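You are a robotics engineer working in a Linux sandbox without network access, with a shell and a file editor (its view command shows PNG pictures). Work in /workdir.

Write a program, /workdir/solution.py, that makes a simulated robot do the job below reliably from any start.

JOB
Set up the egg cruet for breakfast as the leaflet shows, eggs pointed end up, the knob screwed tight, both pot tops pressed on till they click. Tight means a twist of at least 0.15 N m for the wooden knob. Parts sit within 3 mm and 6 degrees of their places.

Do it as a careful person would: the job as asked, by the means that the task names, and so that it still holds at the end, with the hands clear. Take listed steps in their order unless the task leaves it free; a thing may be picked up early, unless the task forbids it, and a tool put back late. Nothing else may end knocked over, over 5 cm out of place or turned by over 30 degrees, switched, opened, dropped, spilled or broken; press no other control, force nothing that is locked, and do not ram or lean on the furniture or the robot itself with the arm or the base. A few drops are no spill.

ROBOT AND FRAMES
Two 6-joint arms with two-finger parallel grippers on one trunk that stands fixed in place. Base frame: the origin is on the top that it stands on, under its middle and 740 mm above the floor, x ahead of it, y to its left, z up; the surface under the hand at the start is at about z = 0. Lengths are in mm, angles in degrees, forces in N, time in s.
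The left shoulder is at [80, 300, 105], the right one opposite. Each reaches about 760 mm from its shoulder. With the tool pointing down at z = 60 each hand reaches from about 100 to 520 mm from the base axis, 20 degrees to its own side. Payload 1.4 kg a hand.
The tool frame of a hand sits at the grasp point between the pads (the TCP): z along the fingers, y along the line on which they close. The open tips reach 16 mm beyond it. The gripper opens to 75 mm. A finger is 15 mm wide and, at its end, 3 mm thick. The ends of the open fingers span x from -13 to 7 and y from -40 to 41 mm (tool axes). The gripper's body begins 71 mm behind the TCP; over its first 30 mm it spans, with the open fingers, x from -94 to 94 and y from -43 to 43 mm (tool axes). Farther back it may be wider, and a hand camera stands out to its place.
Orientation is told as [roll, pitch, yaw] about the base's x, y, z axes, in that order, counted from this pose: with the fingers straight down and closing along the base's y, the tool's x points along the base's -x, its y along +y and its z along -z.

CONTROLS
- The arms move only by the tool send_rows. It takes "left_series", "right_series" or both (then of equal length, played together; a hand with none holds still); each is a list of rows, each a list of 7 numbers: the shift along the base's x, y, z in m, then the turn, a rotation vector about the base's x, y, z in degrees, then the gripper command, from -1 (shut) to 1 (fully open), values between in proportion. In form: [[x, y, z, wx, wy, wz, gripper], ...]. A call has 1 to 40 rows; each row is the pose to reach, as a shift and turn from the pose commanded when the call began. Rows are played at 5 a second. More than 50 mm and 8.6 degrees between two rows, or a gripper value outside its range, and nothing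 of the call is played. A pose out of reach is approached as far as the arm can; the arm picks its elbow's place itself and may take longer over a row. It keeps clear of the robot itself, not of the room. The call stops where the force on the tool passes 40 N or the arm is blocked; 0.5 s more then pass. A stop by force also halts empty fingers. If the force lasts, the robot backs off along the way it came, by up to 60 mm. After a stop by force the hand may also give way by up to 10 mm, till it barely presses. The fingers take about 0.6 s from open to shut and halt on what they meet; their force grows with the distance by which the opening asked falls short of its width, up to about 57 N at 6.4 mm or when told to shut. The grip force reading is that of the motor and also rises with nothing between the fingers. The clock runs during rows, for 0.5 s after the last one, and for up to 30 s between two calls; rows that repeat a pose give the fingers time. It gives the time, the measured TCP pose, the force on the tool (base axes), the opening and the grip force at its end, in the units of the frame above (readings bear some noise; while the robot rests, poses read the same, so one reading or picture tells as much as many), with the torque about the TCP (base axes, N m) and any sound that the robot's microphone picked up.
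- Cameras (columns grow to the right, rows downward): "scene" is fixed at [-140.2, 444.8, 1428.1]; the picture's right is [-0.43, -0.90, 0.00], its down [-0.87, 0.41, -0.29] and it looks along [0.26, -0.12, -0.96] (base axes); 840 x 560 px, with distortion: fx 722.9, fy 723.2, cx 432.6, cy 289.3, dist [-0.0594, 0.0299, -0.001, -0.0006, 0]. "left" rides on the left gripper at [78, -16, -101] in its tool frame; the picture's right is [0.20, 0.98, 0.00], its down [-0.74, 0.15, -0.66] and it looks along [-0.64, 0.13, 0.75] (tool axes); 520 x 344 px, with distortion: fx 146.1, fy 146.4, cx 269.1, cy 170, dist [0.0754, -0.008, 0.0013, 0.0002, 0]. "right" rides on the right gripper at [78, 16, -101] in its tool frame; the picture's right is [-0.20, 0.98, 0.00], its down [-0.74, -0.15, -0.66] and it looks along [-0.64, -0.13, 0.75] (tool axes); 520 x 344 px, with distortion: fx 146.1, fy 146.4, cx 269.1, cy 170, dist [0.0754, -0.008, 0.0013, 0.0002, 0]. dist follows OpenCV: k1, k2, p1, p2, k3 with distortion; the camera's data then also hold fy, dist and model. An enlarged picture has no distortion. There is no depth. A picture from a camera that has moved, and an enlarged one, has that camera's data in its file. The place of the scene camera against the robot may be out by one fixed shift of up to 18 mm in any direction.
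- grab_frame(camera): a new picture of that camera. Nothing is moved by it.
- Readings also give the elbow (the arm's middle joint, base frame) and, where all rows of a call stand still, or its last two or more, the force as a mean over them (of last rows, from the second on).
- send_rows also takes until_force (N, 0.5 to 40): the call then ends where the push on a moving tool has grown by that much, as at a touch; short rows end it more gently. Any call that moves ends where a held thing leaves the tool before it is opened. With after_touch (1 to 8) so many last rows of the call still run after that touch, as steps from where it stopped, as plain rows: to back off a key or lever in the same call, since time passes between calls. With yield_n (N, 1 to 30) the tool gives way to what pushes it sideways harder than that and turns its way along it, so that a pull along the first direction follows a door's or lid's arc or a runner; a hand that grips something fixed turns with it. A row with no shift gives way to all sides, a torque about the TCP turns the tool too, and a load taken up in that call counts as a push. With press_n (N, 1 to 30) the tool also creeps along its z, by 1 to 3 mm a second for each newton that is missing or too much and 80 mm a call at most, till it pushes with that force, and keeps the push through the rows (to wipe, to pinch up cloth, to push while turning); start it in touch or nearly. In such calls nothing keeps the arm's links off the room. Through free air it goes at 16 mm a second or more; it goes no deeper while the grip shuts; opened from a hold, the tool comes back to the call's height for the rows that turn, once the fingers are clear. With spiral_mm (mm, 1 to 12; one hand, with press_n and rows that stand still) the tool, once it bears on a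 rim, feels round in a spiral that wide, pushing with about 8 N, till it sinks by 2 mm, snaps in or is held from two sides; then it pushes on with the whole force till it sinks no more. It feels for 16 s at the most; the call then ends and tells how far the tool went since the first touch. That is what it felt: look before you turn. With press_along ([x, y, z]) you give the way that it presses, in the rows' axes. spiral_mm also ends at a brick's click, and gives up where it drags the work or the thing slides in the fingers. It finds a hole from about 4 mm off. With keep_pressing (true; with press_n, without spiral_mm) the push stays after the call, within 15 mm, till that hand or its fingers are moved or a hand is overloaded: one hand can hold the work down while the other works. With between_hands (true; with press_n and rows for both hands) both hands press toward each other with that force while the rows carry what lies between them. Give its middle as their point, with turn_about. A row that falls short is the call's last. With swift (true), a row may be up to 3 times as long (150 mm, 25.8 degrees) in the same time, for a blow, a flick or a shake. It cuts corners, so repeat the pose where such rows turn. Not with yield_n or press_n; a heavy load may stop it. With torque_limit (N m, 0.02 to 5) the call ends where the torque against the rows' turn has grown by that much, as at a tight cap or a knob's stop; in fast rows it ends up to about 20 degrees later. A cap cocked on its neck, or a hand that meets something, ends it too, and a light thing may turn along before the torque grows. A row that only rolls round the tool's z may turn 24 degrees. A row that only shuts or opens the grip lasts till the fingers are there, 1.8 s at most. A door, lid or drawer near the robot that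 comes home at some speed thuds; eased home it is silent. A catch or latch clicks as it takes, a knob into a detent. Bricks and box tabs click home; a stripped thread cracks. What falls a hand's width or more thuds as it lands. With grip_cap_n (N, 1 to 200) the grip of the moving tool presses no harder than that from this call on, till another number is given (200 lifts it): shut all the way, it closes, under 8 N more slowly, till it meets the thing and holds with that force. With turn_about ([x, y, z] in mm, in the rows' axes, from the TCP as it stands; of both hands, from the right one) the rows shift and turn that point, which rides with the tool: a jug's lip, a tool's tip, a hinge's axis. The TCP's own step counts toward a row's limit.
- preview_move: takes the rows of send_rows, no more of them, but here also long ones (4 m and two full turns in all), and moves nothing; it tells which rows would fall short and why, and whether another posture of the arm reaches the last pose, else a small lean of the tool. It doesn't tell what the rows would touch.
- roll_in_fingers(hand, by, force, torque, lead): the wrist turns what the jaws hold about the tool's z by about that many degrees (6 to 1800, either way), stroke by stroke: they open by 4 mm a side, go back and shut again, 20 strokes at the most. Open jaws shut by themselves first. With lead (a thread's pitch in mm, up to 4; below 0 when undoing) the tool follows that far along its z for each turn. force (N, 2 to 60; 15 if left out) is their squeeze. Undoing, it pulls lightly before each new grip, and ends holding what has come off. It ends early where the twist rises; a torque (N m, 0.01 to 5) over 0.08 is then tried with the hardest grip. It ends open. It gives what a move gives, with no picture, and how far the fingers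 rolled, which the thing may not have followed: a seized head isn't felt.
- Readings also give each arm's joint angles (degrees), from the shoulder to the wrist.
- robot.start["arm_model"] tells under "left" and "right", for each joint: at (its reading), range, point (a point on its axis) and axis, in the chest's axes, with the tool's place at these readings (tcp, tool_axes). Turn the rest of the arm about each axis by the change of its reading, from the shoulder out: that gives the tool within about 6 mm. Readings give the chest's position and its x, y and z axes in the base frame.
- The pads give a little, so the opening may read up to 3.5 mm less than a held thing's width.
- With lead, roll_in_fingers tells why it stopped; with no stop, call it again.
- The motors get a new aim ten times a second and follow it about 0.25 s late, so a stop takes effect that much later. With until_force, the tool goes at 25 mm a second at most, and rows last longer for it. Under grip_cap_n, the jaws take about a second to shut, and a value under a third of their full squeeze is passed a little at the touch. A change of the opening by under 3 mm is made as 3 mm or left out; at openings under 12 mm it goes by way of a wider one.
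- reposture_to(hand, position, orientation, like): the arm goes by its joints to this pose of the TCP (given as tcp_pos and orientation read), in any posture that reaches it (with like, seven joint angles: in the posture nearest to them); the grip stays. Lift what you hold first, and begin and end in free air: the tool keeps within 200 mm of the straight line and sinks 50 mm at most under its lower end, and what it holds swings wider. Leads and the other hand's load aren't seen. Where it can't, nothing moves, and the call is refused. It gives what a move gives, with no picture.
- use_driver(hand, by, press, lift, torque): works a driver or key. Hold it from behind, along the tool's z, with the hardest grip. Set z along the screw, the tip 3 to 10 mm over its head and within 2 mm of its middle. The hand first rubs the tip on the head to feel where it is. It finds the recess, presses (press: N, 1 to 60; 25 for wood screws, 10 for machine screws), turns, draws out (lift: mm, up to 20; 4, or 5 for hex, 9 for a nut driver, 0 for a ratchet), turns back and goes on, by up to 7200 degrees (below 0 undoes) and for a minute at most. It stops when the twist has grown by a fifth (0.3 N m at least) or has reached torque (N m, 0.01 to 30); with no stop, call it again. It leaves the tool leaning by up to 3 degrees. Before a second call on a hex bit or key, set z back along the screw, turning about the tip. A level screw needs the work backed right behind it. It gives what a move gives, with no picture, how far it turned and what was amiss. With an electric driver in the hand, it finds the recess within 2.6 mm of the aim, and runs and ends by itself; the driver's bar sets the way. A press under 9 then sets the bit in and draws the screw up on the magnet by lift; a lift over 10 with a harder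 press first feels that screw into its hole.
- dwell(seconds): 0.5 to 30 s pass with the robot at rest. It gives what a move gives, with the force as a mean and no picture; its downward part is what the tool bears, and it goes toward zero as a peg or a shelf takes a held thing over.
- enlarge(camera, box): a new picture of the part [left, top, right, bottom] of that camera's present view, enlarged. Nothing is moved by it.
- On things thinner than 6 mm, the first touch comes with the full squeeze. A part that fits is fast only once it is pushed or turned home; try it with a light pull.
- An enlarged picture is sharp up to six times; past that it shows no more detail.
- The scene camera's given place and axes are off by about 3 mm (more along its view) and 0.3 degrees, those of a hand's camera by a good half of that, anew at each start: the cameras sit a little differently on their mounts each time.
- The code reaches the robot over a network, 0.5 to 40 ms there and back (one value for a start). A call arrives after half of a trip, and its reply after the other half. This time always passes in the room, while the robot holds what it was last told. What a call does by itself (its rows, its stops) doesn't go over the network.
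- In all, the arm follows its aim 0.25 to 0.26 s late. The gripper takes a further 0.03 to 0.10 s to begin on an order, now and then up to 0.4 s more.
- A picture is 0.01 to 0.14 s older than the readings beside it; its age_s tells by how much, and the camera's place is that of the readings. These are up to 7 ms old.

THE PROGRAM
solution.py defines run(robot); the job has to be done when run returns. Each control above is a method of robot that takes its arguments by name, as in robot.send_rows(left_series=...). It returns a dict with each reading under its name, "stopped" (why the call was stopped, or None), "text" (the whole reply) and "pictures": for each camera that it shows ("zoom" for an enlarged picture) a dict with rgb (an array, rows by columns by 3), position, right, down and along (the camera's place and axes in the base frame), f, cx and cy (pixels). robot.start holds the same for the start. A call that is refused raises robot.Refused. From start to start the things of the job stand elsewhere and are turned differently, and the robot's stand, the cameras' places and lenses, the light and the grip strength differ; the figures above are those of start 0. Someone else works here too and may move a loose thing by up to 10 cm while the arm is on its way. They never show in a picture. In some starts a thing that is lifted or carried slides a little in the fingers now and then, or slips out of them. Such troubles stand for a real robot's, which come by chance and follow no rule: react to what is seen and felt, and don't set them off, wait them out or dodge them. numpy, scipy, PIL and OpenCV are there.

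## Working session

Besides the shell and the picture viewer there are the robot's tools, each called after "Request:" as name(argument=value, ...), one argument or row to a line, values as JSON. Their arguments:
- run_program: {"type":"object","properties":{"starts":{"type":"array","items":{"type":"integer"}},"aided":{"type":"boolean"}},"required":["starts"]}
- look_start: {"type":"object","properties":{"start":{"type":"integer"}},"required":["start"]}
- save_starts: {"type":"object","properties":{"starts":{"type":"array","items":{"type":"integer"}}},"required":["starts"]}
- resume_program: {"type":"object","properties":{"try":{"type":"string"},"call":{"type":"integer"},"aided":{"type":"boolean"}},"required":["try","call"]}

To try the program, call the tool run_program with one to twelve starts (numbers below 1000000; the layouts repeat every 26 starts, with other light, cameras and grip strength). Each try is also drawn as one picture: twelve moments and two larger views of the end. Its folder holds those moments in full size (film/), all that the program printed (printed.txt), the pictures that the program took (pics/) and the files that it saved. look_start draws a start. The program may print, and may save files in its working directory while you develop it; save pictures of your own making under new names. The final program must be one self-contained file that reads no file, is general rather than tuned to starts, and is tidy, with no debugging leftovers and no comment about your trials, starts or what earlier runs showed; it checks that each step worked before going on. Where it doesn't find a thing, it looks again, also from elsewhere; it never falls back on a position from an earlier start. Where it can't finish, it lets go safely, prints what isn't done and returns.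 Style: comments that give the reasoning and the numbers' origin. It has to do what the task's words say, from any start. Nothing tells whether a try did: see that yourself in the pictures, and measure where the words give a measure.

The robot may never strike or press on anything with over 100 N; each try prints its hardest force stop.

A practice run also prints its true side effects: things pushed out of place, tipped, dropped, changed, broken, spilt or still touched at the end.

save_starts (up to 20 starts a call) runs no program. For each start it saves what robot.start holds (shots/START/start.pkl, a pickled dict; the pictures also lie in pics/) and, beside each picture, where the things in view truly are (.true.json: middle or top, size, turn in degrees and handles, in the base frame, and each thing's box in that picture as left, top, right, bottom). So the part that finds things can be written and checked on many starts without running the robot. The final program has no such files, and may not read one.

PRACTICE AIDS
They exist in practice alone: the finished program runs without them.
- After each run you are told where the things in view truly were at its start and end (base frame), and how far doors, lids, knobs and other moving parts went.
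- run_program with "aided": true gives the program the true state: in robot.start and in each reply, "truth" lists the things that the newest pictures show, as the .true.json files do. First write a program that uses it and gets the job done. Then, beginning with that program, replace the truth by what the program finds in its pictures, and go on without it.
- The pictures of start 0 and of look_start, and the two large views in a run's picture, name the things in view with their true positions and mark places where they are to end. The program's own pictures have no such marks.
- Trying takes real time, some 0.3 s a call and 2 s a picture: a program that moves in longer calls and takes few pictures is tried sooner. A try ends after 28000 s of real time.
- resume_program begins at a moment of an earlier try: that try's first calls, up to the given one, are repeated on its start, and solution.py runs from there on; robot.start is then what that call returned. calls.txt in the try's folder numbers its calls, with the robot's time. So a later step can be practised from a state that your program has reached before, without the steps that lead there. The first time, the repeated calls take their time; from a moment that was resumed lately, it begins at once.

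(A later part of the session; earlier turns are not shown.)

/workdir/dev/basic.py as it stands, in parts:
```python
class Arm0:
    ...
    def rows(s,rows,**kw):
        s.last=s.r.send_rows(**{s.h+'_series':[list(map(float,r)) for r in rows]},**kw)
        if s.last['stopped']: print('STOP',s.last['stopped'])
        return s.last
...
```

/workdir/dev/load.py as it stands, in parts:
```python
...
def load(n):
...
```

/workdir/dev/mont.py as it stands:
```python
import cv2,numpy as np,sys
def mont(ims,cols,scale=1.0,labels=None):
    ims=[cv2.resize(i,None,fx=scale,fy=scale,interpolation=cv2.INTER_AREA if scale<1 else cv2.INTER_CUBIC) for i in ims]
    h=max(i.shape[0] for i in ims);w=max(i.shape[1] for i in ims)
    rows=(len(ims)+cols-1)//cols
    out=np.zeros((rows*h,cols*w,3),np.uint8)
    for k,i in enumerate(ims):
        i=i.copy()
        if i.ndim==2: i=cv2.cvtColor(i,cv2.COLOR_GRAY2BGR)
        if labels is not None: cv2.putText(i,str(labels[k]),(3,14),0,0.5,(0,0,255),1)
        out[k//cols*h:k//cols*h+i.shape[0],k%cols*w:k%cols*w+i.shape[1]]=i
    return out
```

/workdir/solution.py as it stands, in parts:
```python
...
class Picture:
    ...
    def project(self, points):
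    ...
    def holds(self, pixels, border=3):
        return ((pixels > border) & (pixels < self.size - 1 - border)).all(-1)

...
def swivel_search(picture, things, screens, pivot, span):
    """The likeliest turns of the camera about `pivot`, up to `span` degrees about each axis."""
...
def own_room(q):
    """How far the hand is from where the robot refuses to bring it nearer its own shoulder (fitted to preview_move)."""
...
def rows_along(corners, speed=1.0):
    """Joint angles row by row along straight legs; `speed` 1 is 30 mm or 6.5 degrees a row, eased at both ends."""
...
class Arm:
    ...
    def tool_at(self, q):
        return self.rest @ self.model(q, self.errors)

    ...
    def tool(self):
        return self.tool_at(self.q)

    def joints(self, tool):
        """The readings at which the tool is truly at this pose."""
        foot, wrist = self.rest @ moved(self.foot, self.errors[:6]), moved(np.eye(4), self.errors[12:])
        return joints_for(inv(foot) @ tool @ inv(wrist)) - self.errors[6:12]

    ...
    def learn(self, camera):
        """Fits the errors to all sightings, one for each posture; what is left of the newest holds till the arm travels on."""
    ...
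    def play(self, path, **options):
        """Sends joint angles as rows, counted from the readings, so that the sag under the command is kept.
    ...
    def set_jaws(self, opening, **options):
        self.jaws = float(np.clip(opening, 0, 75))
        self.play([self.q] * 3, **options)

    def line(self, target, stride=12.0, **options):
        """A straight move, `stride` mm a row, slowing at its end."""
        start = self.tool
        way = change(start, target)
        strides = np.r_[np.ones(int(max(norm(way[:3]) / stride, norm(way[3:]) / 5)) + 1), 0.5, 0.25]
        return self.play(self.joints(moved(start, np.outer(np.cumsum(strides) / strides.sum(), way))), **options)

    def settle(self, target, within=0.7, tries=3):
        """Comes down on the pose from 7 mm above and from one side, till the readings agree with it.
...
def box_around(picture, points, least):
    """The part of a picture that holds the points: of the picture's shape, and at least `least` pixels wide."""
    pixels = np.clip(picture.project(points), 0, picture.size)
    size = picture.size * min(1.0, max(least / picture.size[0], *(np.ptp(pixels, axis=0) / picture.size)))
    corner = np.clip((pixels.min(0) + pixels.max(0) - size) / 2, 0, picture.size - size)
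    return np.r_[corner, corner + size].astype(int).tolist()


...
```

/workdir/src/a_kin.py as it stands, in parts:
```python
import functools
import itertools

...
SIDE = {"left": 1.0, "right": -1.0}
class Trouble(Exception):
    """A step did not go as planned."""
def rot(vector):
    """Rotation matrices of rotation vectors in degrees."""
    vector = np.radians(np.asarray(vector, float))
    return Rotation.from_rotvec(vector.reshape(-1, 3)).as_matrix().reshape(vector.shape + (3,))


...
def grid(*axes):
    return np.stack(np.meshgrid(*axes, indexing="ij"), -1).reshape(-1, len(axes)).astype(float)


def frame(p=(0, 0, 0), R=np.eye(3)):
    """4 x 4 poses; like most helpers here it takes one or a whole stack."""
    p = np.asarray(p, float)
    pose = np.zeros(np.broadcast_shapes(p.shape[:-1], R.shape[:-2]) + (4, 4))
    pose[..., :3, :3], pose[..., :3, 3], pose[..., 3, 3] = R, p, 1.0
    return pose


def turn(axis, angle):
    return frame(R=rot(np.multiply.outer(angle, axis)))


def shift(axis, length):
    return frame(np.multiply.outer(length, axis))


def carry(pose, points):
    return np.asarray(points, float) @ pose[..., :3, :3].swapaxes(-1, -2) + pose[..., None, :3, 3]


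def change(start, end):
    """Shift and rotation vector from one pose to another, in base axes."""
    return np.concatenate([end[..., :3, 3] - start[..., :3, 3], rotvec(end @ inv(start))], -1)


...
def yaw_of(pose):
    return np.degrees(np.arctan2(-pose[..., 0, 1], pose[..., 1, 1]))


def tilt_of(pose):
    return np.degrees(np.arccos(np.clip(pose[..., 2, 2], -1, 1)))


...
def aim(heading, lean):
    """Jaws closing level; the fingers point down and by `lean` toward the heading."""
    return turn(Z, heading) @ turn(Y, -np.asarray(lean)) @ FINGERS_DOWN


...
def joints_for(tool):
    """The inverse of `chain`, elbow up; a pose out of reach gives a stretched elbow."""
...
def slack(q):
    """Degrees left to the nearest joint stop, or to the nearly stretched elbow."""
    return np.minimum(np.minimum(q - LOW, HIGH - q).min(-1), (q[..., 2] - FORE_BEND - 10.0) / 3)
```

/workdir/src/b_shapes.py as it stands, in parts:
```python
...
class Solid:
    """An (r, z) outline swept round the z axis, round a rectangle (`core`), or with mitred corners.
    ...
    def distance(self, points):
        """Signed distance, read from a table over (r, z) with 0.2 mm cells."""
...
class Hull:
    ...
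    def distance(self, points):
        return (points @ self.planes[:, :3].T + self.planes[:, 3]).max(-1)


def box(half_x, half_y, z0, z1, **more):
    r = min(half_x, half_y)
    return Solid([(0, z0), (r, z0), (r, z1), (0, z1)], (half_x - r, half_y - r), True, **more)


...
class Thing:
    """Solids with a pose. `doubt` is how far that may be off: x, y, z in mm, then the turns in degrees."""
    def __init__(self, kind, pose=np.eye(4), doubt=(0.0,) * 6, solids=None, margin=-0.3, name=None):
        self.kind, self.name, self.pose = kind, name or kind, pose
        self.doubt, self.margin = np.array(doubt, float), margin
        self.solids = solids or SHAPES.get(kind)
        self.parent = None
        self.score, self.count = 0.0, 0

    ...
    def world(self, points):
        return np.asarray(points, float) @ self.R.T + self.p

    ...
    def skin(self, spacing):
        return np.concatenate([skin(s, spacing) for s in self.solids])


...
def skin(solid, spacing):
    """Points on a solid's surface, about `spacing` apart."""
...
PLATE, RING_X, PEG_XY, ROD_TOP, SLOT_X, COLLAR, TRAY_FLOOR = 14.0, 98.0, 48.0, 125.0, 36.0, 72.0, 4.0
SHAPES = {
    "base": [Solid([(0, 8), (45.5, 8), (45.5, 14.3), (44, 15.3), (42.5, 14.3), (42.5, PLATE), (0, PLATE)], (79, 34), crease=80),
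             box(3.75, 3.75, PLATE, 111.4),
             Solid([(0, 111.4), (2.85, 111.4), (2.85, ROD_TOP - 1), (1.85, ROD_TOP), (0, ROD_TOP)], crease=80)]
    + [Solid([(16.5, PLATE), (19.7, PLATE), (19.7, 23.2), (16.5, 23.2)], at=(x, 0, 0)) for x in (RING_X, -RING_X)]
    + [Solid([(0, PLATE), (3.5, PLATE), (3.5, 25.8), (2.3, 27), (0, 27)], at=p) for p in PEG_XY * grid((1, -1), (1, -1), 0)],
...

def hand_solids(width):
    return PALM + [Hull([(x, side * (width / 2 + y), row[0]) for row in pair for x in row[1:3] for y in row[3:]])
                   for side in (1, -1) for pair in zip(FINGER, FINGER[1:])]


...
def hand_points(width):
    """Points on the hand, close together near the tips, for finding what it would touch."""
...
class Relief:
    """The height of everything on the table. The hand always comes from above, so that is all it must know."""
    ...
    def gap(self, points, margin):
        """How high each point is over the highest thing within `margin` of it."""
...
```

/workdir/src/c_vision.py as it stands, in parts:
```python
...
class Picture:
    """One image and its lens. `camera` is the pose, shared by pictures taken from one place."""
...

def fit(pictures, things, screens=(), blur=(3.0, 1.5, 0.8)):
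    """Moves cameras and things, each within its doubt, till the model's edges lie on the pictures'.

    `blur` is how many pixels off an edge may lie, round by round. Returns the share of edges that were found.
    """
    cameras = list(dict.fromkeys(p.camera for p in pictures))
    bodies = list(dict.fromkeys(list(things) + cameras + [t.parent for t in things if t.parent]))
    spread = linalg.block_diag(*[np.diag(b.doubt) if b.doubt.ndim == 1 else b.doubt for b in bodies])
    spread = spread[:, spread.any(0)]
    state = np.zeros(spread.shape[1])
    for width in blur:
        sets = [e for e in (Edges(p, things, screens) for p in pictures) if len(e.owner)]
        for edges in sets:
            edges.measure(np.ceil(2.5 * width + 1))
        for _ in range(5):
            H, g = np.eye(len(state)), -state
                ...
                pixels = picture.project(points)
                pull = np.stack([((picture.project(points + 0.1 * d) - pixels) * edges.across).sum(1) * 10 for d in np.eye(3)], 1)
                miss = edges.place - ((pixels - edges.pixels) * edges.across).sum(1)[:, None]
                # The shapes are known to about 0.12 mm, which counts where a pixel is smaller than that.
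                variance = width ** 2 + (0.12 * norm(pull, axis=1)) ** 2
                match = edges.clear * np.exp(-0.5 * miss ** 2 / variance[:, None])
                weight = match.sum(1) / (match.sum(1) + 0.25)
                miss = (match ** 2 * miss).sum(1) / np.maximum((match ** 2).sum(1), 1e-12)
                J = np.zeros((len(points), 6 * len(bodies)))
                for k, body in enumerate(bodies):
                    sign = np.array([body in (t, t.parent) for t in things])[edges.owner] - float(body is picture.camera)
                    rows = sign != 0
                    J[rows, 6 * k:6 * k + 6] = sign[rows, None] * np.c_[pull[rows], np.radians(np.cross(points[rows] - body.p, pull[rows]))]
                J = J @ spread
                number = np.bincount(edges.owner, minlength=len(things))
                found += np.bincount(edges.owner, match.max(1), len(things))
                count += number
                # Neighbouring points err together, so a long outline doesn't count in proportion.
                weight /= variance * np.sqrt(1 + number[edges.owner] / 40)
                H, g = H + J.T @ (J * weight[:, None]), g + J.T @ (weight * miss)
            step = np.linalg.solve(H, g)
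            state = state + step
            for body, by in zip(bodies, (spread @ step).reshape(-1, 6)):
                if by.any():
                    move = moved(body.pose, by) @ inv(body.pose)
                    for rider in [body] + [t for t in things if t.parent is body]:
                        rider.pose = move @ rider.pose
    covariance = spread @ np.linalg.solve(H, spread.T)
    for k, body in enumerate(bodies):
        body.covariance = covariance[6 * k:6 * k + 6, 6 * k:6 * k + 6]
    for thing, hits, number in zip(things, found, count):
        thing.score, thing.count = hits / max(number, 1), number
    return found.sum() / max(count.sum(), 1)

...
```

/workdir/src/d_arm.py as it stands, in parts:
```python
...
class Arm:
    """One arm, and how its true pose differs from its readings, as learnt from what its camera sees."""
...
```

```bash
cd /workdir; cat dev/lib.py dev/load.py dev/view.py dev/rec.py dev/e6.py
```

```text
import sys,glob,json,time;sys.path.insert(0,'/workdir/dev')
for _f in sorted(glob.glob('/workdir/src/*.py')): exec(compile(open(_f).read(),_f,'exec'))
from load import *
def overlay(pic,things,screens=(),scale=1,sp=3,gamma=1,im=None,col=(0,0,255)):
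    if im is None: im=cv2.resize(((pic.rgb[:,:,::-1]/255)**gamma*255).astype(np.uint8),None,fx=scale,fy=scale,interpolation=cv2.INTER_CUBIC)
    for u in Edges(pic,things,screens,sp).pixels:
        x,y=np.round((u+.5)*scale-.5).astype(int);im[y,x]=col
        if scale>1.5: im[y:y+2,x:x+2]=col
    return im
def out(ims,cols,scale=1,labels=None): cv2.imwrite('/workdir/dev/v/a.png',mont(ims,cols,scale,labels))
import pickle,glob,cv2,numpy as np,sys,re,os
sys.path.insert(0,'/workdir/dev')
from mont import mont
np.set_printoptions(precision=2,suppress=True,linewidth=200)
def rundir(n):
    a=str(n).split('_'); return sorted(glob.glob(f'/workdir/runs/{int(a[0]):03d}_'+('start'+a[1] if len(a)>1 else '*')))[0]
class LP(dict):
    def __missing__(s,k):
        if k=='rgb': return cv2.imread(s['file'])[:,:,::-1].copy()
        raise KeyError(k)
def load(n):
    d=rundir(n);f=open(d+'/log.pkl','rb');L=[]
    while True:
        try: L.append(pickle.load(f))
        except Exception: break
    fs=sorted([x for x in glob.glob(d+'/pics/*.png') if not os.path.basename(x).startswith('000_')],key=lambda x:int(os.path.basename(x).split('_')[0]))
    pics={};last=L[0][3];i=0
    for n_,name,kw,r,tag in L:
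        if 'left_tcp_pos' in r: last=r
        for c,p in list(r['pictures'].items()):
            p=LP(p);r['pictures'][c]=p
            if name=='start': p['file']=f'{d}/pics/000_{c}.png';k=c
            else:
                if i>=len(fs): continue
                p['file']=fs[i];k=int(os.path.basename(fs[i]).split('_')[0]);i+=1
            p['cam']=kw.get('camera',c);p['read']=last;p['tag']=tag;p['call']=n_;p['reply']=r;pics[k]=p
    return L,pics
import sys,glob; sys.path.insert(0,'dev')
from mont import *
# view.py run cols scale n n n
from load import rundir
d=rundir(sys.argv[1]);cols=int(sys.argv[2]);sc=float(sys.argv[3])
fs=[glob.glob(f'{d}/pics/{int(n):03d}_*.png')[0] for n in sys.argv[4:]]
cv2.imwrite('dev/v/a.png',mont([cv2.imread(f) for f in fs],cols,sc,sys.argv[4:]))

import pickle as _pk
class Rec:
    """development only: records calls and replies"""
    def __init__(self, robot):
        self._r=robot; self.start=robot.start; self.Refused=robot.Refused; self._f=open('log.pkl','wb'); self._n=0; self.tag=''
        self._put('start',{},robot.start)
    def _put(self,name,kw,r):
        d={k:v for k,v in r.items() if k!='pictures'}
        d['pictures']={c:{k:v for k,v in p.items() if k!='rgb'} for c,p in (r.get('pictures') or {}).items()}
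        _pk.dump((self._n,name,kw,d,self.tag),self._f); self._f.flush(); self._n+=1
    def __getattr__(self,name):
        def call(**kw):
            r=getattr(self._r,name)(**kw); self._put(name,kw,r); return r
        return call

def run(robot):
    robot=Rec(robot)
    arms=[Arm(robot,h) for h in SIDE]
    cam=Thing('camera',camera_pose(robot.start['pictures']['scene']));sc=Picture(robot.start['pictures']['scene'],cam)
    cells=grid(range(0,501,25),range(-650,701,25),15);stand=Thing('stand',margin=5)
    cells=cells[sc.holds(sc.project(cells))&~stand.hides(cells,cam.p)]
    def posture(a,swing,r,z,head=0,lean=25): return joints_for(turn(Z,swing*SIDE[a.hand])@frame((r,0,z))@aim(head,lean))
    for a in arms:
        p=chain(a.q)[-1][:3,3];a.play(rows_along([a.q,posture(a,a.q[0]*SIDE[a.hand],norm(p[:2]),200)]))
    for k in range(3):
        for a in arms:
            C=[posture(a,s,r,220) for s in range(-15,146,20) for r in (250,330)]
            hid=[(a.body(q).hides(cells,cam.p)*(1+2*(cells[:,0]>180))).sum() for q in C];a.park=C[int(np.argmin(hid))]
            a.play(rows_along([a.q,a.park]))
        seen=~np.any([a.body(a.q).hides(cells,cam.p) for a in arms],axis=0)
        if seen.sum()<8: break
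        robot.tag='tiles%d'%k;robot.grab_frame(camera='scene')
        for b in tiles_over(sc,cells[seen]): robot.enlarge(camera='scene',box=b)
        cells=cells[~seen]
        if len(cells)<8: break
    for a in arms:
        robot.tag='cal'
        for k,P in enumerate([(-10,260,215,0,20),(-25,280,205,50,35),(10,330,205,-50,35)]):
            a.play(rows_along([a.q,posture(a,*P)]));robot.grab_frame(camera=a.hand)
            if k==0:
                robot.tag='fing'
                for w in (75,45,15):
                    a.set_jaws(w);pic=Picture(robot.start['pictures'][a.hand],Thing('camera',a.mount))
                    robot.enlarge(camera=a.hand,box=box_around(pic,grid((-10,8),(-50,50),(20,-15)),90))
                robot.tag='cal'
        robot.tag='sweep'
        for sw in (-45,0,45,90):
            a.play(rows_along([a.q,posture(a,sw,200,190,0,12)]));robot.grab_frame(camera=a.hand)
            for b in ([70,0,290,146],[230,0,450,146]): robot.enlarge(camera=a.hand,box=b)
```

```bash
cd /workdir && cat dev/t9.py; ls runs/011_start16 runs/011_start16/pics | head -80; ls shots/16 shots/16/pics
```

```text
import sys;sys.path.insert(0,'dev')
exec(open('dev/geo.py').read())
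G=dict(z=16.,r0=1.2,r1=7.,w0=4.5,w1=22.,x0=-1.,x1=-15.,y0=0.,y1=1.)
def shapes(G):
    g=type('g',(),G);sx=(g.w1-g.w0)/(g.r1-g.r0);h=g.z+25
    return {s:[Solid([(0,-h),(g.r1,-h),(g.r0,0),(0,0)],(g.w0/sx-g.r0,0),True,at=(g.x0,s*g.y0+s*g.r0,g.z),axes=np.array([[sx,0,(g.x0-g.x1)/h],[0,1,s*(g.y0+g.r0-g.y1-g.r1)/h],[0,0,1]]),crease=179)] for s in (1,-1)}
SHAPES=shapes(G);groups=[];C={}
def add(p,r,h,key):
    tp,tR=tool_of(r,h);c=cam_of(p,(1.3,1.3,1.3,.12,.12,.12));c.p=(c.p-tp)@tR;c.R=tR.T@c.R;c.p0=c.p;c.R0=c.R;c=C.setdefault(key,c)
    groups.append((Picture(p,c),[Thing(s,[0,s*r[h+'_width']/2,0]) for s in (1,-1)],[Thing('x',solids=[box(40,70,-40,-22,at=(-30,0,0))])]))
for st in (0,1,4,5,6,7,8,10,14,16,17,20):
    L,P=load('11_%d'%st)
    for k,p in P.items():
        if p['tag']=='fing':
            add(p,p['read'],p['cam'],(st,p['cam']))
            if st==0: print(p['read'][p['cam']+'_width'],p['f'])
n=0
for b in (8,6,4,3,2,1.5,1,1,.7,.7):
    BA(groups,list(G),(b,),sig=2,sp=4)
    m=np.mean([c.p-c.p0 for c in C.values()],0)
    for c in C.values(): c.p=c.p-m*[1,0,1];c.R=c.R0
    G['z']-=m[2];G['x0']-=m[0];G['x1']-=m[0]
print({k:round(v,2) for k,v in G.items()});D=np.array([c.p-c.p0 for c in C.values()]);print(D[::2].mean(0),D[1::2].mean(0),D.std(0),C[16,'right'].p-C[16,'right'].p0,C[16,'left'].p-C[16,'left'].p0)
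ims=[]
for g in groups[:6]:
    g[0].rgb=((g[0].rgb/255)**.6*255).astype(np.uint8);ims.append(overlay(*g,sp=4))
cv2.imwrite('dev/v/a.png',mont([i[90:250] for i in ims],3,1.1))
print(D.T)runs/011_start16:
calls.txt
film
film.png
log.pkl
pics
printed.txt
solution.py

runs/011_start16/pics:
000_left.json
000_left.png
000_right.json
000_right.png
000_scene.json
000_scene.png
009_scene.json
009_scene.png
010_zoom.json
010_zoom.png
011_zoom.json
011_zoom.png
012_zoom.json
012_zoom.png
013_zoom.json
013_zoom.png
014_zoom.json
014_zoom.png
015_zoom.json
015_zoom.png
016_zoom.json
016_zoom.png
023_scene.json
023_scene.png
024_zoom.json
024_zoom.png
025_zoom.json
025_zoom.png
029_left.json
029_left.png
032_zoom.json
032_zoom.png
034_zoom.json
034_zoom.png
036_zoom.json
036_zoom.png
039_left.json
039_left.png
041_left.json
041_left.png
044_left.json
044_left.png
045_zoom.json
045_zoom.png
046_zoom.json
046_zoom.png
048_left.json
048_left.png
049_zoom.json
049_zoom.png
050_zoom.json
050_zoom.png
053_left.json
053_left.png
054_zoom.json
054_zoom.png
055_zoom.json
055_zoom.png
057_left.json
057_left.png
058_zoom.json
058_zoom.png
059_zoom.json
059_zoom.png
061_right.json
061_right.png
064_zoom.json
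064_zoom.png
066_zoom.json
066_zoom.png
shots/16:
pics
start.pkl

shots/16/pics:
000_left.json
000_left.png
000_left.true.json
000_right.json
000_right.png
000_right.true.json
000_scene.json
000_scene.png
000_scene.true.json
```

View /workdir/start0/pics/000_scene.png

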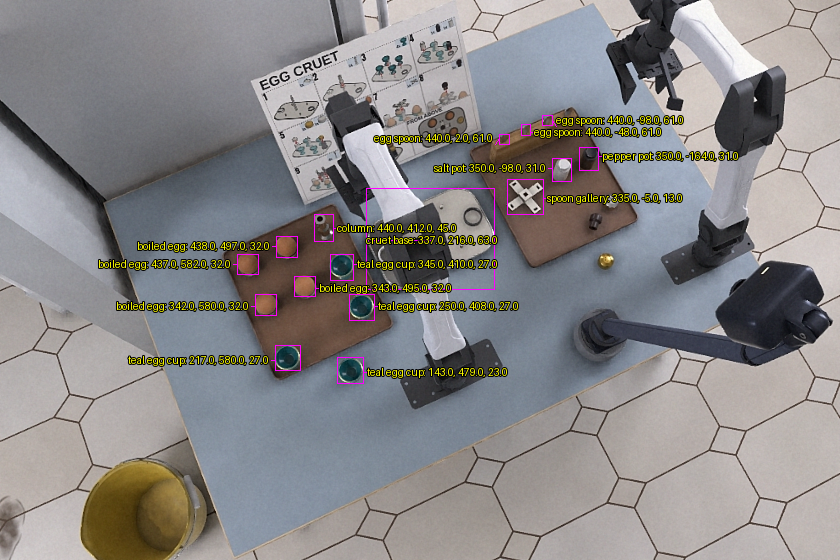

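```bash
cd /workdir && python - <<'E'
import re
p='src/c_vision.py';s=open(p).read()
s=s.replace('''def fit(pictures, things, screens=(), blur=(3.0, 1.5, 0.8)):
    """Moves cameras and things, each within its doubt, till the model's edges lie on the pictures'.
''','''def fit(pictures, things, screens, free, blur=(3.0, 1.5, 0.8)):
    """Moves the `free` cameras and things, each within its doubt, till the model's edges lie on the pictures'.
''')
s=s.replace('''    cameras = list(dict.fromkeys(p.camera for p in pictures))
    bodies = list(dict.fromkeys(list(things) + cameras + [t.parent for t in things if t.parent]))
''','')
s=s.replace('for b in bodies])','for b in free])').replace('len(bodies)','len(free)').replace('enumerate(bodies)','enumerate(free)').replace('zip(bodies,','zip(free,')
s=s.replace('[t for t in things if t.parent is body]','[t for t in dict.fromkeys([*things, *screens]) if t.parent is body]')
s=s.replace('''                    rows = sign != 0
                    J[rows''','''                    rows = sign != 0
                    if rows.any():
                        J[rows''')
open(p,'w').write(s)
p='src/b_shapes.py';s=open(p).read()
s=s.replace('''def hand_solids(width):''','''def fingertips(width):
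    """The last 40 mm of both fingers as they look in a picture, in the tool's frame."""
    return [Thing("finger", frame((1.21, side * (width / 2 + 1.33), 14.46)),
                  solids=[Solid([(0, -39.5), (4.47, -39.5), (1.39, 0), (0, 0)], (-0.612, 0), True,
                                axes=np.array([[6.88, 0, 0.542], [0, 1, -0.1085 * side], [0, 0, 1]]), crease=179)])
            for side in (1, -1)]


def hand_solids(width):''')
open(p,'w').write(s)
E
cat > dev/t10.py <<'E'
exec(open('/workdir/dev/lib.py').read())
for st in (0,1,4,5,6,7,8,10,14,16,17,20):
    L,P=load('11_%d'%st)
    for h in SIDE:
        R=type('R',(),dict(start=L[0][3]));a=Arm(R,h);o=[]
        for k,p in P.items():
            if p['tag']=='fing' and p['cam']==h:
                c=Thing('camera',a.mount,(2.5,2.5,2.5,.01,.01,.01))
                s=fit([Picture(p,c)],fingertips(p['read'][h+'_width']),[Thing('x',solids=[box(40,70,-40,-22,at=(-30,0,0))])],[c],(8,6,4,3,2,1,.7))
                o.append(f"{c.p-a.mount[:3,3]} {s:.2f}")
        print(st,h[0],*o)
E
python dev/t10.py
```

```text
0 l [-4.53  0.4   4.9 ] 0.77 [-4.56  0.44  5.14] 0.77 [-4.46  0.42  4.96] 0.68
0 r [-0.81 -0.46 -2.45] 0.84 [-0.84 -0.48 -2.28] 0.81 [-0.94 -0.49 -2.13] 0.78
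1 l [ 0.37 -1.78 -0.2 ] 0.79 [ 0.3  -1.73  0.21] 0.75 [ 0.06 -1.69  0.75] 0.71
1 r [ 0.59 -1.47 -4.09] 0.81 [ 0.57 -1.49 -3.93] 0.80 [ 0.54 -1.46 -4.01] 0.77
4 l [-1.35  0.81  3.17] 0.77 [-1.12  0.77  2.95] 0.80 [-1.36  0.79  3.29] 0.74
4 r [ 1.93  0.82 -2.75] 0.72 [ 2.11  0.82 -2.91] 0.72 [ 1.82  0.75 -2.35] 0.68
5 l [-0.7   0.75  1.16] 0.77 [-0.5   0.72  0.92] 0.80 [-0.92  0.81  1.72] 0.68
5 r [ 1.18  0.1  -1.59] 0.80 [ 1.38  0.13 -1.87] 0.82 [ 1.06  0.09 -1.38] 0.76
6 l [-0.11  1.17  1.49] 0.71 [-0.1   1.21  1.51] 0.80 [-0.23  1.28  1.91] 0.75
6 r [ 0.52  0.66 -1.4 ] 0.82 [ 0.5   0.63 -1.33] 0.77 [ 0.38  0.62 -1.19] 0.74
7 l [ 3.08 -0.09 -1.9 ] 0.76 [ 2.96 -0.06 -1.58] 0.80 [ 2.84 -0.06 -1.51] 0.74
7 r [ 2.69 -0.43 -1.98] 0.83 [ 2.69 -0.43 -1.95] 0.80 [ 2.49 -0.48 -1.61] 0.77
8 l [ 1.71 -0.2   0.98] 0.75 [ 1.72 -0.16  1.1 ] 0.81 [ 2.38 -0.3   0.02] 0.71
8 r [ 1.11  0.11 -3.1 ] 0.84 [ 1.12  0.09 -3.01] 0.82 [ 1.55  0.2  -3.8 ] 0.77
10 l [ 1.77 -2.14 -1.49] 0.73 [ 1.86 -2.12 -1.49] 0.75 [ 1.41 -1.99 -0.77] 0.74
10 r [-2.35 -0.93  0.71] 0.83 [-2.21 -0.92  0.55] 0.81 [-2.39 -0.96  0.8 ] 0.77
14 l [-2.78  0.21  3.77] 0.80 [-2.78  0.26  3.89] 0.79 [-2.86  0.31  3.89] 0.69
14 r [-0.67  1.09 -0.42] 0.82 [-0.71  1.05 -0.23] 0.81 [-0.8   1.06 -0.16] 0.76
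16 l [0.21 0.95 3.3 ] 0.80 [0.24 0.97 3.34] 0.79 [0.07 1.04 3.61] 0.74
16 r [-1.19 -0.52 -1.6 ] 0.77 [-1.2  -0.54 -1.42] 0.73 [-1.2  -0.53 -1.55] 0.73
17 l [-0.03  1.7   2.65] 0.74 [-0.54  1.84  3.64] 0.77 [0.46 1.68 1.99] 0.73
17 r [ 0.7   0.21 -1.41] 0.80 [ 0.15  0.07 -0.3 ] 0.77 [ 1.01  0.3  -1.85] 0.76
20 l [ 0.99 -0.67 -0.23] 0.81 [ 0.96 -0.63  0.02] 0.74 [ 0.7  -0.56  0.49] 0.75
20 r [-1.77  0.92  0.74] 0.78 [-1.74  0.93  0.75] 0.74 [-1.9   0.92  0.95] 0.73
```

```bash
cd /workdir && cat > src/f_bench.py <<'E'
# ---------------------------------------------------------------- what lies on the table

ROUND = ("column", "cup", "egg", "nest", "pot", "top", "knob")


def standing_doubt(kind, mm):
    """A thing that stands on something known can only be off along the table, and in its turn if that shows."""
    return np.array([mm, mm, 0, 0, 0, 0 if kind in ROUND else mm * {"gallery": 1.5, "spoon": 3.0}.get(kind, 0.5)])


def loose_doubt(thing, pivot, spread):
    """The doubt of a thing that may have slid along the axes of the pose `pivot` and turned about them."""
    R = pivot[:3, :3]
    lever = np.radians(np.cross(R.T, thing.p - pivot[:3, 3])).T
    return np.block([[R, lever], [np.zeros((3, 3)), R]]) * spread


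class Bench:
    """The arms and the things, kept up to date with the hand cameras."""

    def __init__(self, robot):
        self.robot = robot
        self.arms = [Arm(robot, hand) for hand in SIDE]
        self.stand = Thing("stand", margin=5.0)
        self.things = []

    def all(self, kind):
        return [t for t in self.things if kind in (t.kind, t.name)]

    def one(self, kind):
        return self.all(kind)[0]

    def other(self, arm):
        return self.arms[arm is self.arms[0]]

    def picture(self, name, camera, box=None):
        if box is None:
            return Picture(self.robot.grab_frame(camera=name)["pictures"][name], camera)
        return Picture(self.robot.enlarge(camera=name, box=box)["pictures"]["zoom"], camera)

    def find_fingers(self, arm):
        """The camera sits some millimetres off its given place; the open fingers show by how much."""
        camera = Thing("camera", arm.mount, (2.5, 2.5, 2.5, 0, 0, 0))
        whole = Picture(self.robot.start["pictures"][arm.hand], camera)
        close = self.picture(arm.hand, camera, box_around(whole, grid((-10, 8), (-50, 50), (20, -15)), 90))
        roots = Thing("hand", solids=[box(40, 70, -40, -22, at=(-30, 0, 0))])
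        if fit([close], fingertips(arm.width), [roots], [camera], (8, 6, 4, 3, 2, 1, 0.7)) > 0.55:
            arm.mount = camera.pose
            return True
        return False

    def look(self, arm, *details):
        """Fits the camera's pose, the things in view and the held one to a new picture.

        Each of the details, a set of points, gets an enlarged picture too.
        """
        self.robot.state(self, "look", arm.hand, details)  #DEV
        camera, held = arm.camera(), arm.held
        wide = self.picture(arm.hand, camera)
        hand = Thing("hand", solids=hand_solids(arm.width), margin=0.5)
        hand.parent = camera
        screens = [hand, self.stand, self.other(arm).body(self.other(arm).q)]
        things = [t for t in self.things if t is held or wide.holds(wide.project(t.world(t.skin(12.0)))).any()]
        expected = camera.pose

        def attempt(swivel):
            camera.pose = frame(arm.tool[:3, 3], rot(swivel)) @ frame(-arm.tool[:3, 3]) @ expected
            hand.pose = camera.pose @ inv(arm.mount)
            if held:
                held.pose, held.parent = hand.pose @ arm.in_hand, camera
            return fit([wide], [t for t in things if t is not held], screens + [held] * bool(held), [camera], (3.0, 2.0, 1.0))

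        if attempt(np.zeros(3)) < 0.45 or len(arm.sightings) < 3:
            camera.pose = expected
            swivels = [np.zeros(3)] + swivel_search(wide, things, screens, arm.tool[:3, 3], 8.0)
            if attempt(max(swivels, key=attempt)) < 0.25:
                raise Trouble(f"the {arm.hand} camera does not show what it should")
        if held:
            held.doubt = loose_doubt(held, hand.pose, (1.0, 0.3, 1.0, 0.7, 3.0, 0.0 if held.kind in ROUND else 2.0))
        pictures = [wide] + [self.picture(arm.hand, camera, box_around(wide, points, 120)) for points in details]
        before = {t: t.pose for t in things}  #DEV
        score = fit(pictures, things, screens, [camera] + things, (3.0, 2.0, 1.2, 0.8) if details else (1.5, 0.8))
        for thing in things:
            if thing is not held:
                # Halved certainty, since the things' errors are not independent; and never quite certain.
                sure = np.maximum(2 * np.sqrt(np.diag(thing.covariance)), standing_doubt(thing.kind, 0.5))
                thing.doubt = np.minimum(thing.doubt, sure)
        arm.learn(camera)
        say("look", arm.hand, "%.2f" % score, "cam", change(expected @ inv(arm.mount), arm.tool), "low", [(t.name, round(t.score, 2)) for t in things if t.count > 25 and t.score < 0.35])  #DEV
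        if held:
            say("  held", "%.2f" % held.score, "slid", change(arm.in_hand, inv(arm.tool) @ held.pose))  #DEV
            held.parent, arm.in_hand = None, inv(arm.tool) @ held.pose
        self.robot.fitted(pictures, things, screens)  #DEV
        return pictures


E
cat > src/g_plan.py <<'E'
# ---------------------------------------------------------------- choosing grips and ways

Grip = collections.namedtuple("Grip", "height width depths squeeze")
# Where on a part the pads meet it, how wide it is there, how far beyond the TCP they do so, and the force in N.
GRIPS = {
    "column": Grip(40.5, 24.2, (6,), 25),
    "cup": Grip(43.0, 48.5, (6,), 15),
    "egg": Grip(23.85, 42.0, (10.5,), 6),
    "pot": Grip(33.0, 32.0, (6,), 20),
    "top": Grip(10.0, 32.0, (9.5,), 25),
    "gallery": Grip(14.0, 21.1, (10.5,), 30),
    "knob": Grip(21.5, 25.7, (7,), 20),
    "spoon": Grip(89.7, 6.0, (6,), 15),
}
HOP = 8.0  # what setting a part down on the way costs, on the scale of `grip_costs`


class Seat:
    """A place for a part, fixed to a host; the last `depth` mm of the way into it are guided."""

    def __init__(self, host, local, depth=0.0):
        self.host, self.local, self.depth = host, local, depth

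    @property
    def pose(self):
        return self.host.pose @ self.local


@functools.lru_cache(maxsize=None)
def grips_of(kind):
    """Tool poses in the part's frame. Those in one row are the same to the part, by its symmetry."""
    headings = {"gallery": [[0, 90, 180, 270]], "spoon": [[90], [270]]}.get(kind, [range(0, 360, 15)])
    return np.array([shift(Z, GRIPS[kind].height) @ aim(np.array(row, float), lean) @ frame((1.0, 0, -depth))
                     for row in headings for lean in range(-45, 51, 5) for depth in GRIPS[kind].depths])


def opening_for(kind, spare):
    return min(round(GRIPS[kind].width + 2 * spare), 75)


def rise_for(kind):
    """How far the hand must rise from its grip for the fingertips to pass over the part."""
    return max(s.high[2] for s in SHAPES[kind]) - GRIPS[kind].height + 18.0


def posture_costs(arm, q):
    spare, room = arm.slack(q), own_room(q)
    return np.where((spare < 2) | (room < 8), np.inf, np.maximum(10 - spare, 0) / 3 + np.maximum(35 - room, 0) / 6)


def grip_costs(arm, kind, pose, depth, relief, spare):
    """How awkward each grip is for a part at this pose: about 1 for a small drawback, infinite if it can't be done."""
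    tools = pose @ grips_of(kind)
    top = max(rise_for(kind), depth + 8.0) + 9.0
    q = arm.joints(tools)
    cost = np.maximum(posture_costs(arm, q), posture_costs(arm, arm.joints(shift(Z, top) @ tools)))
    # At 15 degrees of lean the camera sees both the foot of a part and the place under it.
    lean = np.degrees(np.arctan2(-tools[..., 2, 0], -tools[..., 2, 2]))
    cost += ((lean - 15) / 22) ** 2 + (q[..., 5] / 110) ** 2
    cost[np.abs(tools[..., 2, 1]) > 0.2] = np.inf
    able = np.isfinite(cost)
    points = carry(tools[able], hand_points(opening_for(kind, spare)))
    for margin, above, price in ((2, -1.0, np.inf), (2, 0.5, 1.0), (6, -1.0, 2.5), (12, -1.0, 1.0)):
        cost[able] += np.where(relief.gap(points, margin).min(-1, initial=99) < above, price, 0)
    body = hand_points(opening_for(kind, spare))[:, 2] < -15
    cost[able] += np.maximum(12 - relief.gap(points[:, body], 6).min(-1, initial=99), 0).clip(0, 12) / 4
    return cost


Move = collections.namedtuple("Move", "cost thing arm grip seat grip_there")


def plan(bench, thing, goals, relays):
    """The first move of the best chain of moves that brings the thing to one of the goals."""
    relief = Relief([t for t in bench.things if t is not thing] + [bench.stand])

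    def costs(pose, depth, spare):
        return np.array([grip_costs(arm, thing.kind, pose, depth, relief, spare) for arm in bench.arms])

    here = costs(thing.pose, thing.seat.depth if thing.seat else 0.0, 9.0)
    seats = list(goals)
    there = np.array([costs(s.pose, s.depth, 6.0) for s in seats])
    if (here.min(-1) + there.min(-1)).min() > HOP + 1:
        seats += relays(relief)
        there = np.array([costs(s.pose, s.depth, 6.0 if s in goals else 9.0) for s in seats])
    best = there.min(-1)
    links = (best[:, None] + best).min((2, 3)) + HOP
    to_go = np.where(np.arange(len(seats)) < len(goals), 0.0, np.inf)
    for _ in range(3):
        to_go = np.minimum(to_go, (links + to_go).min(1))
    total = here.min(-1) + best + to_go[:, None, None]
    s, a, row = np.unravel_index(np.argmin(total), total.shape)
    grips = grips_of(thing.kind)[row]
    return Move(total.min(), thing, bench.arms[a], grips[here[a, row].argmin()], seats[s], grips[there[s, a, row].argmin()])


def posture(swing, reach=250.0, height=220.0, heading=0.0, lean=25.0):
    return joints_for(turn(Z, swing) @ frame((reach, 0, height)) @ aim(heading, lean))


def way_to(bench, arm, goal):
    """Corners of a clear way to the joint angles `goal`: straight there, or up, perhaps drawn in, across and down."""
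    relief = Relief([t for t in bench.things if t is not arm.held] + [bench.stand])
    other = bench.other(arm).body(bench.other(arm).q)
    points = hand_points(round(arm.width))
    if arm.held:
        points = np.r_[points, carry(arm.in_hand, arm.held.skin(4.0))]

    def exits(q):
        raised = arm.joints(shift(Z, [20, 45, 75, 110, 150, 200]) @ arm.tool_at(q))
        raised = list(raised[arm.slack(raised) > 1])
        ways = [[q]] + [[q, r] for r in raised]
        return ways + [way + [posture(q[0], height=270.0, lean=30.0)] for way in ways[::2]]

    def length(corners):
        return np.abs(np.diff(corners, axis=0)).max(1).sum() / 60

    best, least = None, np.inf
    for corners in sorted((a + b[::-1] for a in exits(arm.q) for b in exits(goal)), key=length):
        if length(corners) >= least:
            break
        q = rows_along(corners, 0.4)
        swept = carry(arm.tool_at(q), points)
        # The ends may be tight; what counts is that the way between them is no tighter.
        close, room = relief.gap(swept, 6).min(1), own_room(q)
        if close.min() < min(3.0, close[0] - 1, close[-1] - 1) or room.min() < min(25.0, room[0] - 2, room[-1] - 2):
            continue
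        cost = length(corners) + 3.0 * (close < 3).sum() + 0.6 * (relief.gap(swept, 22).min(1) < 18).sum()
        if cost < least and other.distance(swept[::2, ::5]).min() > 25:
            best, least = corners, cost
    if best is None:
        raise Trouble(f"no clear way for the {arm.hand} hand")
    return best


E
python - <<'E'
p='/workdir/src/a_kin.py';s=open(p).read()
s=s.replace('import functools\n','import collections\nimport functools\n');open(p,'w').write(s)
p='/workdir/src/b_shapes.py';s=open(p).read()
s=s.replace("        self.parent = None\n","        self.parent = self.seat = None\n");open(p,'w').write(s)
E
cat > src/h_job.py <<'E'
# ---------------------------------------------------------------- handling

def level(pose):
    """The pose set upright."""
    return frame(pose[:3, 3]) @ turn(Z, yaw_of(pose))


class Job(Bench):
    def travel(self, arm, goal):
        speed = 0.7 if arm.held else 1.0
        corners = way_to(self, arm, goal)
        say("travel", arm.hand, len(corners), goal)  #DEV
        if not arm.play(rows_along(corners, speed)):
            raise Trouble(f"the {arm.hand} hand was stopped on its way: {arm.reply['stopped']}")
        if np.abs(arm.q - goal).max() > 6:
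            raise Trouble(f"the {arm.hand} hand did not get where it was sent")

    def park(self, arm):
        goal = posture(55.0 * SIDE[arm.hand])
        if np.abs(arm.q - goal).max() > 10:
            self.travel(arm, goal)

    def pick(self, arm, thing, grip):
        kind = thing.kind
        above = shift(Z, rise_for(kind))
        self.park(self.other(arm))
        arm.set_jaws(opening_for(kind, 9.0))
        arm.rest = np.eye(4)
        self.travel(arm, arm.joints(shift(Z, 7.0) @ above @ thing.pose @ grip))
        thing.doubt = standing_doubt(kind, 3.0)
        self.look(arm, thing.world(thing.skin(4.0)))
        say("  thing", thing.name, thing.score, thing.count, thing.p)  #DEV
        arm.settle(above @ thing.pose @ grip, 1.5)
        arm.line(shift(Z, 7.0) @ thing.pose @ grip)
        arm.settle(shift(Z, 2.0) @ thing.pose @ grip)
        self.look(arm, thing.world(thing.skin(4.0)))
        say("  thing", thing.name, thing.score, thing.count, thing.p, "off", change(thing.pose @ grip, arm.tool))  #DEV
        if norm(change(thing.pose @ grip, arm.tool)[:2]) > 0.8:
            arm.settle(thing.pose @ grip, 0.5)
        else:
            arm.line(thing.pose @ grip)
        say("  at", change(thing.pose @ grip, arm.tool), arm.force)  #DEV
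        arm.set_jaws(0.0, grip_cap_n=GRIPS[kind].squeeze)
        say("  shut", arm.width, arm.reply[arm.hand + "_gripper_force"], change(thing.pose @ grip, arm.tool), arm.force)  #DEV
        arm.held, arm.in_hand = thing, inv(arm.tool) @ thing.pose
        self.look(arm, thing.world(thing.skin(4.0)))  #DEV
        arm.line(shift(Z, (thing.seat.depth if thing.seat else 0.0) + 15.0) @ arm.tool, 8.0)
        thing.seat = None
        self.look(arm, carry(arm.tool @ arm.in_hand, thing.skin(4.0)))
        say("  lifted", arm.width, "tilt", tilt_of(thing.pose), arm.force)  #DEV

    def hover(self, arm, seat, grip):
        """Brings the held part over its seat. Returns the pose that it is to have there."""
        thing = arm.held
        spin = yaw_of(grip @ arm.in_hand) if thing.kind in ROUND else 90.0 * round(yaw_of(grip @ arm.in_hand) / 90.0)

        def goal(height):
            return shift(Z, height) @ seat.pose @ turn(Z, spin)

        arm.rest = np.eye(4)
        self.travel(arm, arm.joints(goal(seat.depth + 16.0) @ inv(arm.in_hand)))
        for attempt in range(5):
            foot = thing.skin(4.0)
            self.look(arm, np.r_[carry(arm.tool @ arm.in_hand, foot), carry(goal(max(seat.depth - 20, 0)), foot[foot[:, 2] < 12])])
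            miss = change(goal(seat.depth + 5.0), thing.pose)
            say("  hover", miss)  #DEV
            if attempt and norm(miss[:2]) < 0.4 + 0.1 * attempt and norm(miss[3:5]) < 1.0:
                break
            arm.settle(goal(seat.depth + 5.0) @ inv(arm.in_hand), 0.45)
        return goal(0.0)

    def sink(self, arm, goal, depth):
        def height():
            return (arm.tool @ arm.in_hand)[2, 3] - goal[2, 3]

        for stop in (depth - 6.0, -1.5):
            arm.line(shift(Z, stop - height()) @ arm.tool, 4.0)
            say("  sink", stop, change(goal, arm.tool @ arm.in_hand), arm.force, arm.reply["stopped"], arm.reply.get("sound"))  #DEV
            if height() > stop + 3.5:
                return False
        return True

    def release(self, arm, seat, goal):
        thing = arm.held
        arm.set_jaws(opening_for(thing.kind, 6.0))
        arm.held, thing.seat, thing.pose = None, seat, goal
        arm.line(shift(Z, rise_for(thing.kind)) @ arm.tool, 8.0)
        thing.doubt = np.array([1.5, 1.5, 1.5, 2, 2, 0 if thing.kind in ROUND else 3])
        self.look(arm, thing.world(thing.skin(4.0)))
        say("  placed", thing.name, thing.score, change(goal, thing.pose))  #DEV
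        thing.pose = frame(np.r_[thing.p[:2], goal[2, 3]], goal[:3, :3])
        thing.doubt = standing_doubt(thing.kind, 1.0)

    def bring(self, things, seats):
        move = min((plan(self, t, seats, lambda relief: []) for t in things), key=lambda m: m.cost)
        self.robot.state(self, "bring", move.thing.name)  #DEV
        say("MOVE", move.thing.name, move.arm.hand, move.cost, "to", move.seat.pose[:3, 3])  #DEV
        self.pick(move.arm, move.thing, move.grip)
        goal = self.hover(move.arm, move.seat, move.grip_there)
        if not self.sink(move.arm, goal, move.seat.depth):
            raise Trouble("not in")
        self.release(move.arm, move.seat, goal)
        return move.thing

    def calibrate(self, arm):
        towards = np.mean([t.p for t in self.things if norm(t.p - arm.foot[:3, 3]) < 520], axis=0) - arm.foot[:3, 3]
        swing = np.degrees(np.arctan2(towards[1], towards[0]))
        for k, (by, reach, heading, lean) in enumerate([(0, 260, 0, 20), (-15, 280, 50, 35), (15, 330, -50, 35), (0, 380, 0, 25)]):
            self.travel(arm, posture(swing + by, reach, 190.0, heading, lean))
            if k == 0:
                self.find_fingers(arm)
            arm.rest = np.eye(4)
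            self.look(arm)
        say("errors", arm.errors)  #DEV
E
cat > dev/rec.py <<'E'

import pickle as _pk, time as _time, base64 as _b64, zlib as _zl
np.set_printoptions(precision=2,suppress=True,linewidth=250)
_say=open('say.txt','w');_REC=[]
def say(*a):
    print(_REC[0]._n-1 if _REC else 0,*[round(float(x),2) if isinstance(x,(float,np.floating)) else x for x in a],file=_say,flush=True)
def _thing(t,T):
    s=t.seat
    return dict(kind=t.kind,name=t.name,pose=t.pose,doubt=t.doubt,extra={k:v for k,v in vars(t).items() if k not in('kind','name','pose','doubt','solids','parent','seat')},
                seat=s and (T.index(s.host) if s.host in T else -1,s.local,s.depth))
def dump_state(b):
    T=b.things
    return dict(things=[_thing(t,T) for t in T],arms=[dict({k:v for k,v in vars(a).items() if k not in('robot','reply','held')},held=T.index(a.held) if a.held else None) for a in b.arms],
                more={k:(('T',v.pose,v.doubt) if isinstance(v,Thing) else v) for k,v in vars(b).items() if k in KEEP})
KEEP=('eye','done','shunned')
def load_state(b,S,pose=False):
    b.things=[Thing(d['kind'],d['pose'],d['doubt'],name=d['name']) for d in S['things']]
    for t,d in zip(b.things,S['things']):
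        vars(t).update(d['extra'])
        if d['seat']: t.seat=Seat(b.things[d['seat'][0]] if d['seat'][0]>=0 else b.stand,*d['seat'][1:])
    for a,d in zip(b.arms,S['arms']):
        vars(a).update({k:v for k,v in d.items() if pose or k not in('q','width','force','torque')});a.held=None if d['held'] is None else b.things[d['held']]
    for k,v in S['more'].items():
        if isinstance(v,tuple) and v[0]=='T': getattr(b,k).pose,getattr(b,k).doubt=v[1:]
        else: setattr(b,k,v)
class Rec:
    """development only: records calls and replies"""
    def __init__(self, robot):
        self._r=robot; self.start=robot.start; self.Refused=robot.Refused; self._f=open('log.pkl','wb'); self._s=open('states.pkl','wb'); self._n=0; self.tag=''
        self._put('start',{},robot.start);_REC.append(self)
    def _put(self,name,kw,r):
        d={k:v for k,v in r.items() if k!='pictures'}
        d['pictures']={c:{k:v for k,v in p.items() if k!='rgb'} for c,p in (r.get('pictures') or {}).items()}
        _pk.dump((self._n,name,kw,d,self.tag),self._f); self._f.flush(); self._n+=1
    def state(self,b,what,*args):
        _pk.dump((self._n-1,what,args,dump_state(b)),self._s);self._s.flush()
    def fitted(self,pictures,things,screens):
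        _pk.dump((self._n-1,'fitted',(len(pictures),pictures[0].camera.pose,screens[0].pose),[(t.kind,t.pose,t.name,t.score,t.count) for t in things]),self._s);self._s.flush()
    def __getattr__(self,name):
        def call(**kw):
            r=getattr(self._r,name)(**kw); self._put(name,kw,r); return r
        return call
E
cat > dev/w16.py <<'E'
def world16(job):
    def add(kind,x,y,z=4,yaw=0,name=None):
        t=Thing(kind,frame((x,y,z))@turn(Z,float(yaw)),standing_doubt(kind,2.0),name=name);job.things.append(t);return t
    add('base',331.8,21,0,-86.9);add('column',433.1,231.7);add('tray',333.8,311,0,3.3);add('tray',335.1,-272.2,0,-.1)
    for p in [(233.9,404.5),(237.9,320.8),(243.6,220.9),(338.4,226.2)]: add('cup',*p)
    for p in [(329.1,396.2),(333.8,311.2),(423.9,401.4),(428.4,316.6)]:
        n=add('nest',*p);add('egg',*p).seat=Seat(n,np.eye(4),12.)
    add('pot',350,-297.8,name='salt');add('pot',350,-363.8,name='pepper');b=add('block',439.9,-272.6)
    for y in (75,25,-25,-75): add('spoon',440,-272.7+y,8).seat=Seat(b,frame((0,y,4)),72.)
    l=add('leaflet',515.2,-75.9,0,1);l.pose=l.pose@turn(Y,30.);l.doubt=np.array([2,2,1,0,.5,1.])
    add('gallery',334.9,-204.7,4,-78.1);add('knob',234.9,-212.6);add('top',245,-297.7,name='gold');add('top',244.9,-363.8,name='silver')
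E
cat > dev/e7.py <<'E'
def run(robot):
    robot=Rec(robot);job=Job(robot);world16(job);base=job.one('base')
    try:
        for a in job.arms: job.calibrate(a);job.park(a)
        job.bring(job.all('column'),[Seat(base,shift(Z,PLATE),ROD_TOP-PLATE)])
        pegs=sorted([Seat(base,frame(p),13.) for p in grid((48,-48),(48,-48),PLATE)],key=lambda s:-norm(s.pose[:3,3]-job.arms[0].foot[:3,3]))
        cups=[job.bring([c for c in job.all('cup') if not c.seat],[s]) for s in pegs]
        job.bring(job.all('salt'),[Seat(base,frame((-RING_X,0,PLATE)),9.2)])
        job.bring(job.all('pepper'),[Seat(base,frame((RING_X,0,PLATE)),9.2)])
        for c in cups: job.bring([e for e in job.all('egg') if e.seat.host.kind=='nest'],[Seat(c,shift(Z,28.),17.)])
        job.bring(job.all('gallery'),[Seat(base,shift(Z,96.),29.)])
        robot.state(job,'bring','end')
    except Trouble as e: say('TROUBLE',e);print(e)
E
cat src/*.py dev/rec.py dev/w16.py dev/e7.py > solution.py
cat > dev/t11.py <<'E'
exec(open('/workdir/dev/lib.py').read());exec(open('/workdir/dev/w16.py').read())
L,P=load('11_16');R=type('R',(),dict(start=L[0][3]));job=Job(R);world16(job);base=job.one('base')
for n,s in [('column',Seat(base,shift(Z,PLATE),ROD_TOP-PLATE)),('cup',Seat(base,frame((48,48,14)),13)),('salt',Seat(base,frame((-RING_X,0,PLATE)),9.2)),('egg',Seat(job.one('cup'),shift(Z,28.),17.)),('gallery',Seat(base,shift(Z,96.),29.)),('silver',Seat(job.one('salt'),shift(Z,46.),8.))]:
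    t0=time.time();m=plan(job,job.one(n),[s],lambda r:[]);q=m.arm.joints(m.thing.pose@m.grip);t1=time.time()
    w=way_to(job,m.arm,m.arm.joints(shift(Z,rise_for(m.thing.kind)+7)@m.thing.pose@m.grip))
    print(n,m.cost,m.arm.hand,q,m.arm.joints(m.seat.pose@m.grip_there),round(180-tilt_of(m.grip)),len(w),round(t1-t0,2),round(time.time()-t1,2))
E
python dev/t11.py
```

```text
column 0.41618219225843617 left [ -9.92  11.88 109.76  33.45  -2.14  -4.6 ] [-46.11  13.38 105.54  36.14   1.78   3.82] 25 3 0.46 0.07
cup 0.06833568985723164 left [ 30.58 -18.03 135.43  49.47   7.3   28.58] [-45.2   38.11  67.17  59.74   0.85   3.19] 15 3 0.09 0.11
salt 0.4156646252828664 right [  0.49  -6.78 131.16  30.63  -0.21  -0.45] [57.13 37.51 72.16 45.44  2.52  5.42] 25 3 0.1 0.09
egg 0.06999502876689687 left [ 19.74   1.3  122.81  40.94  -1.23  -4.58] [ 30.42 -18.96 132.98  52.87   7.34  28.74] 15 2 0.09 0.07
gallery 0.6051374271726373 right [ 20.13  -5.47 133.64  27.05  -3.47  -7.47] [ 53.5   23.17  77.96  62.32 -19.   -47.61] 25 3 0.07 0.07
silver 1.1372455222135407 right [-18.27 -17.08 141.72  44.05  -9.92 -40.75] [  0.44   0.24 116.5   48.27  -0.11  -0.43] 15 2 0.1 0.07
```

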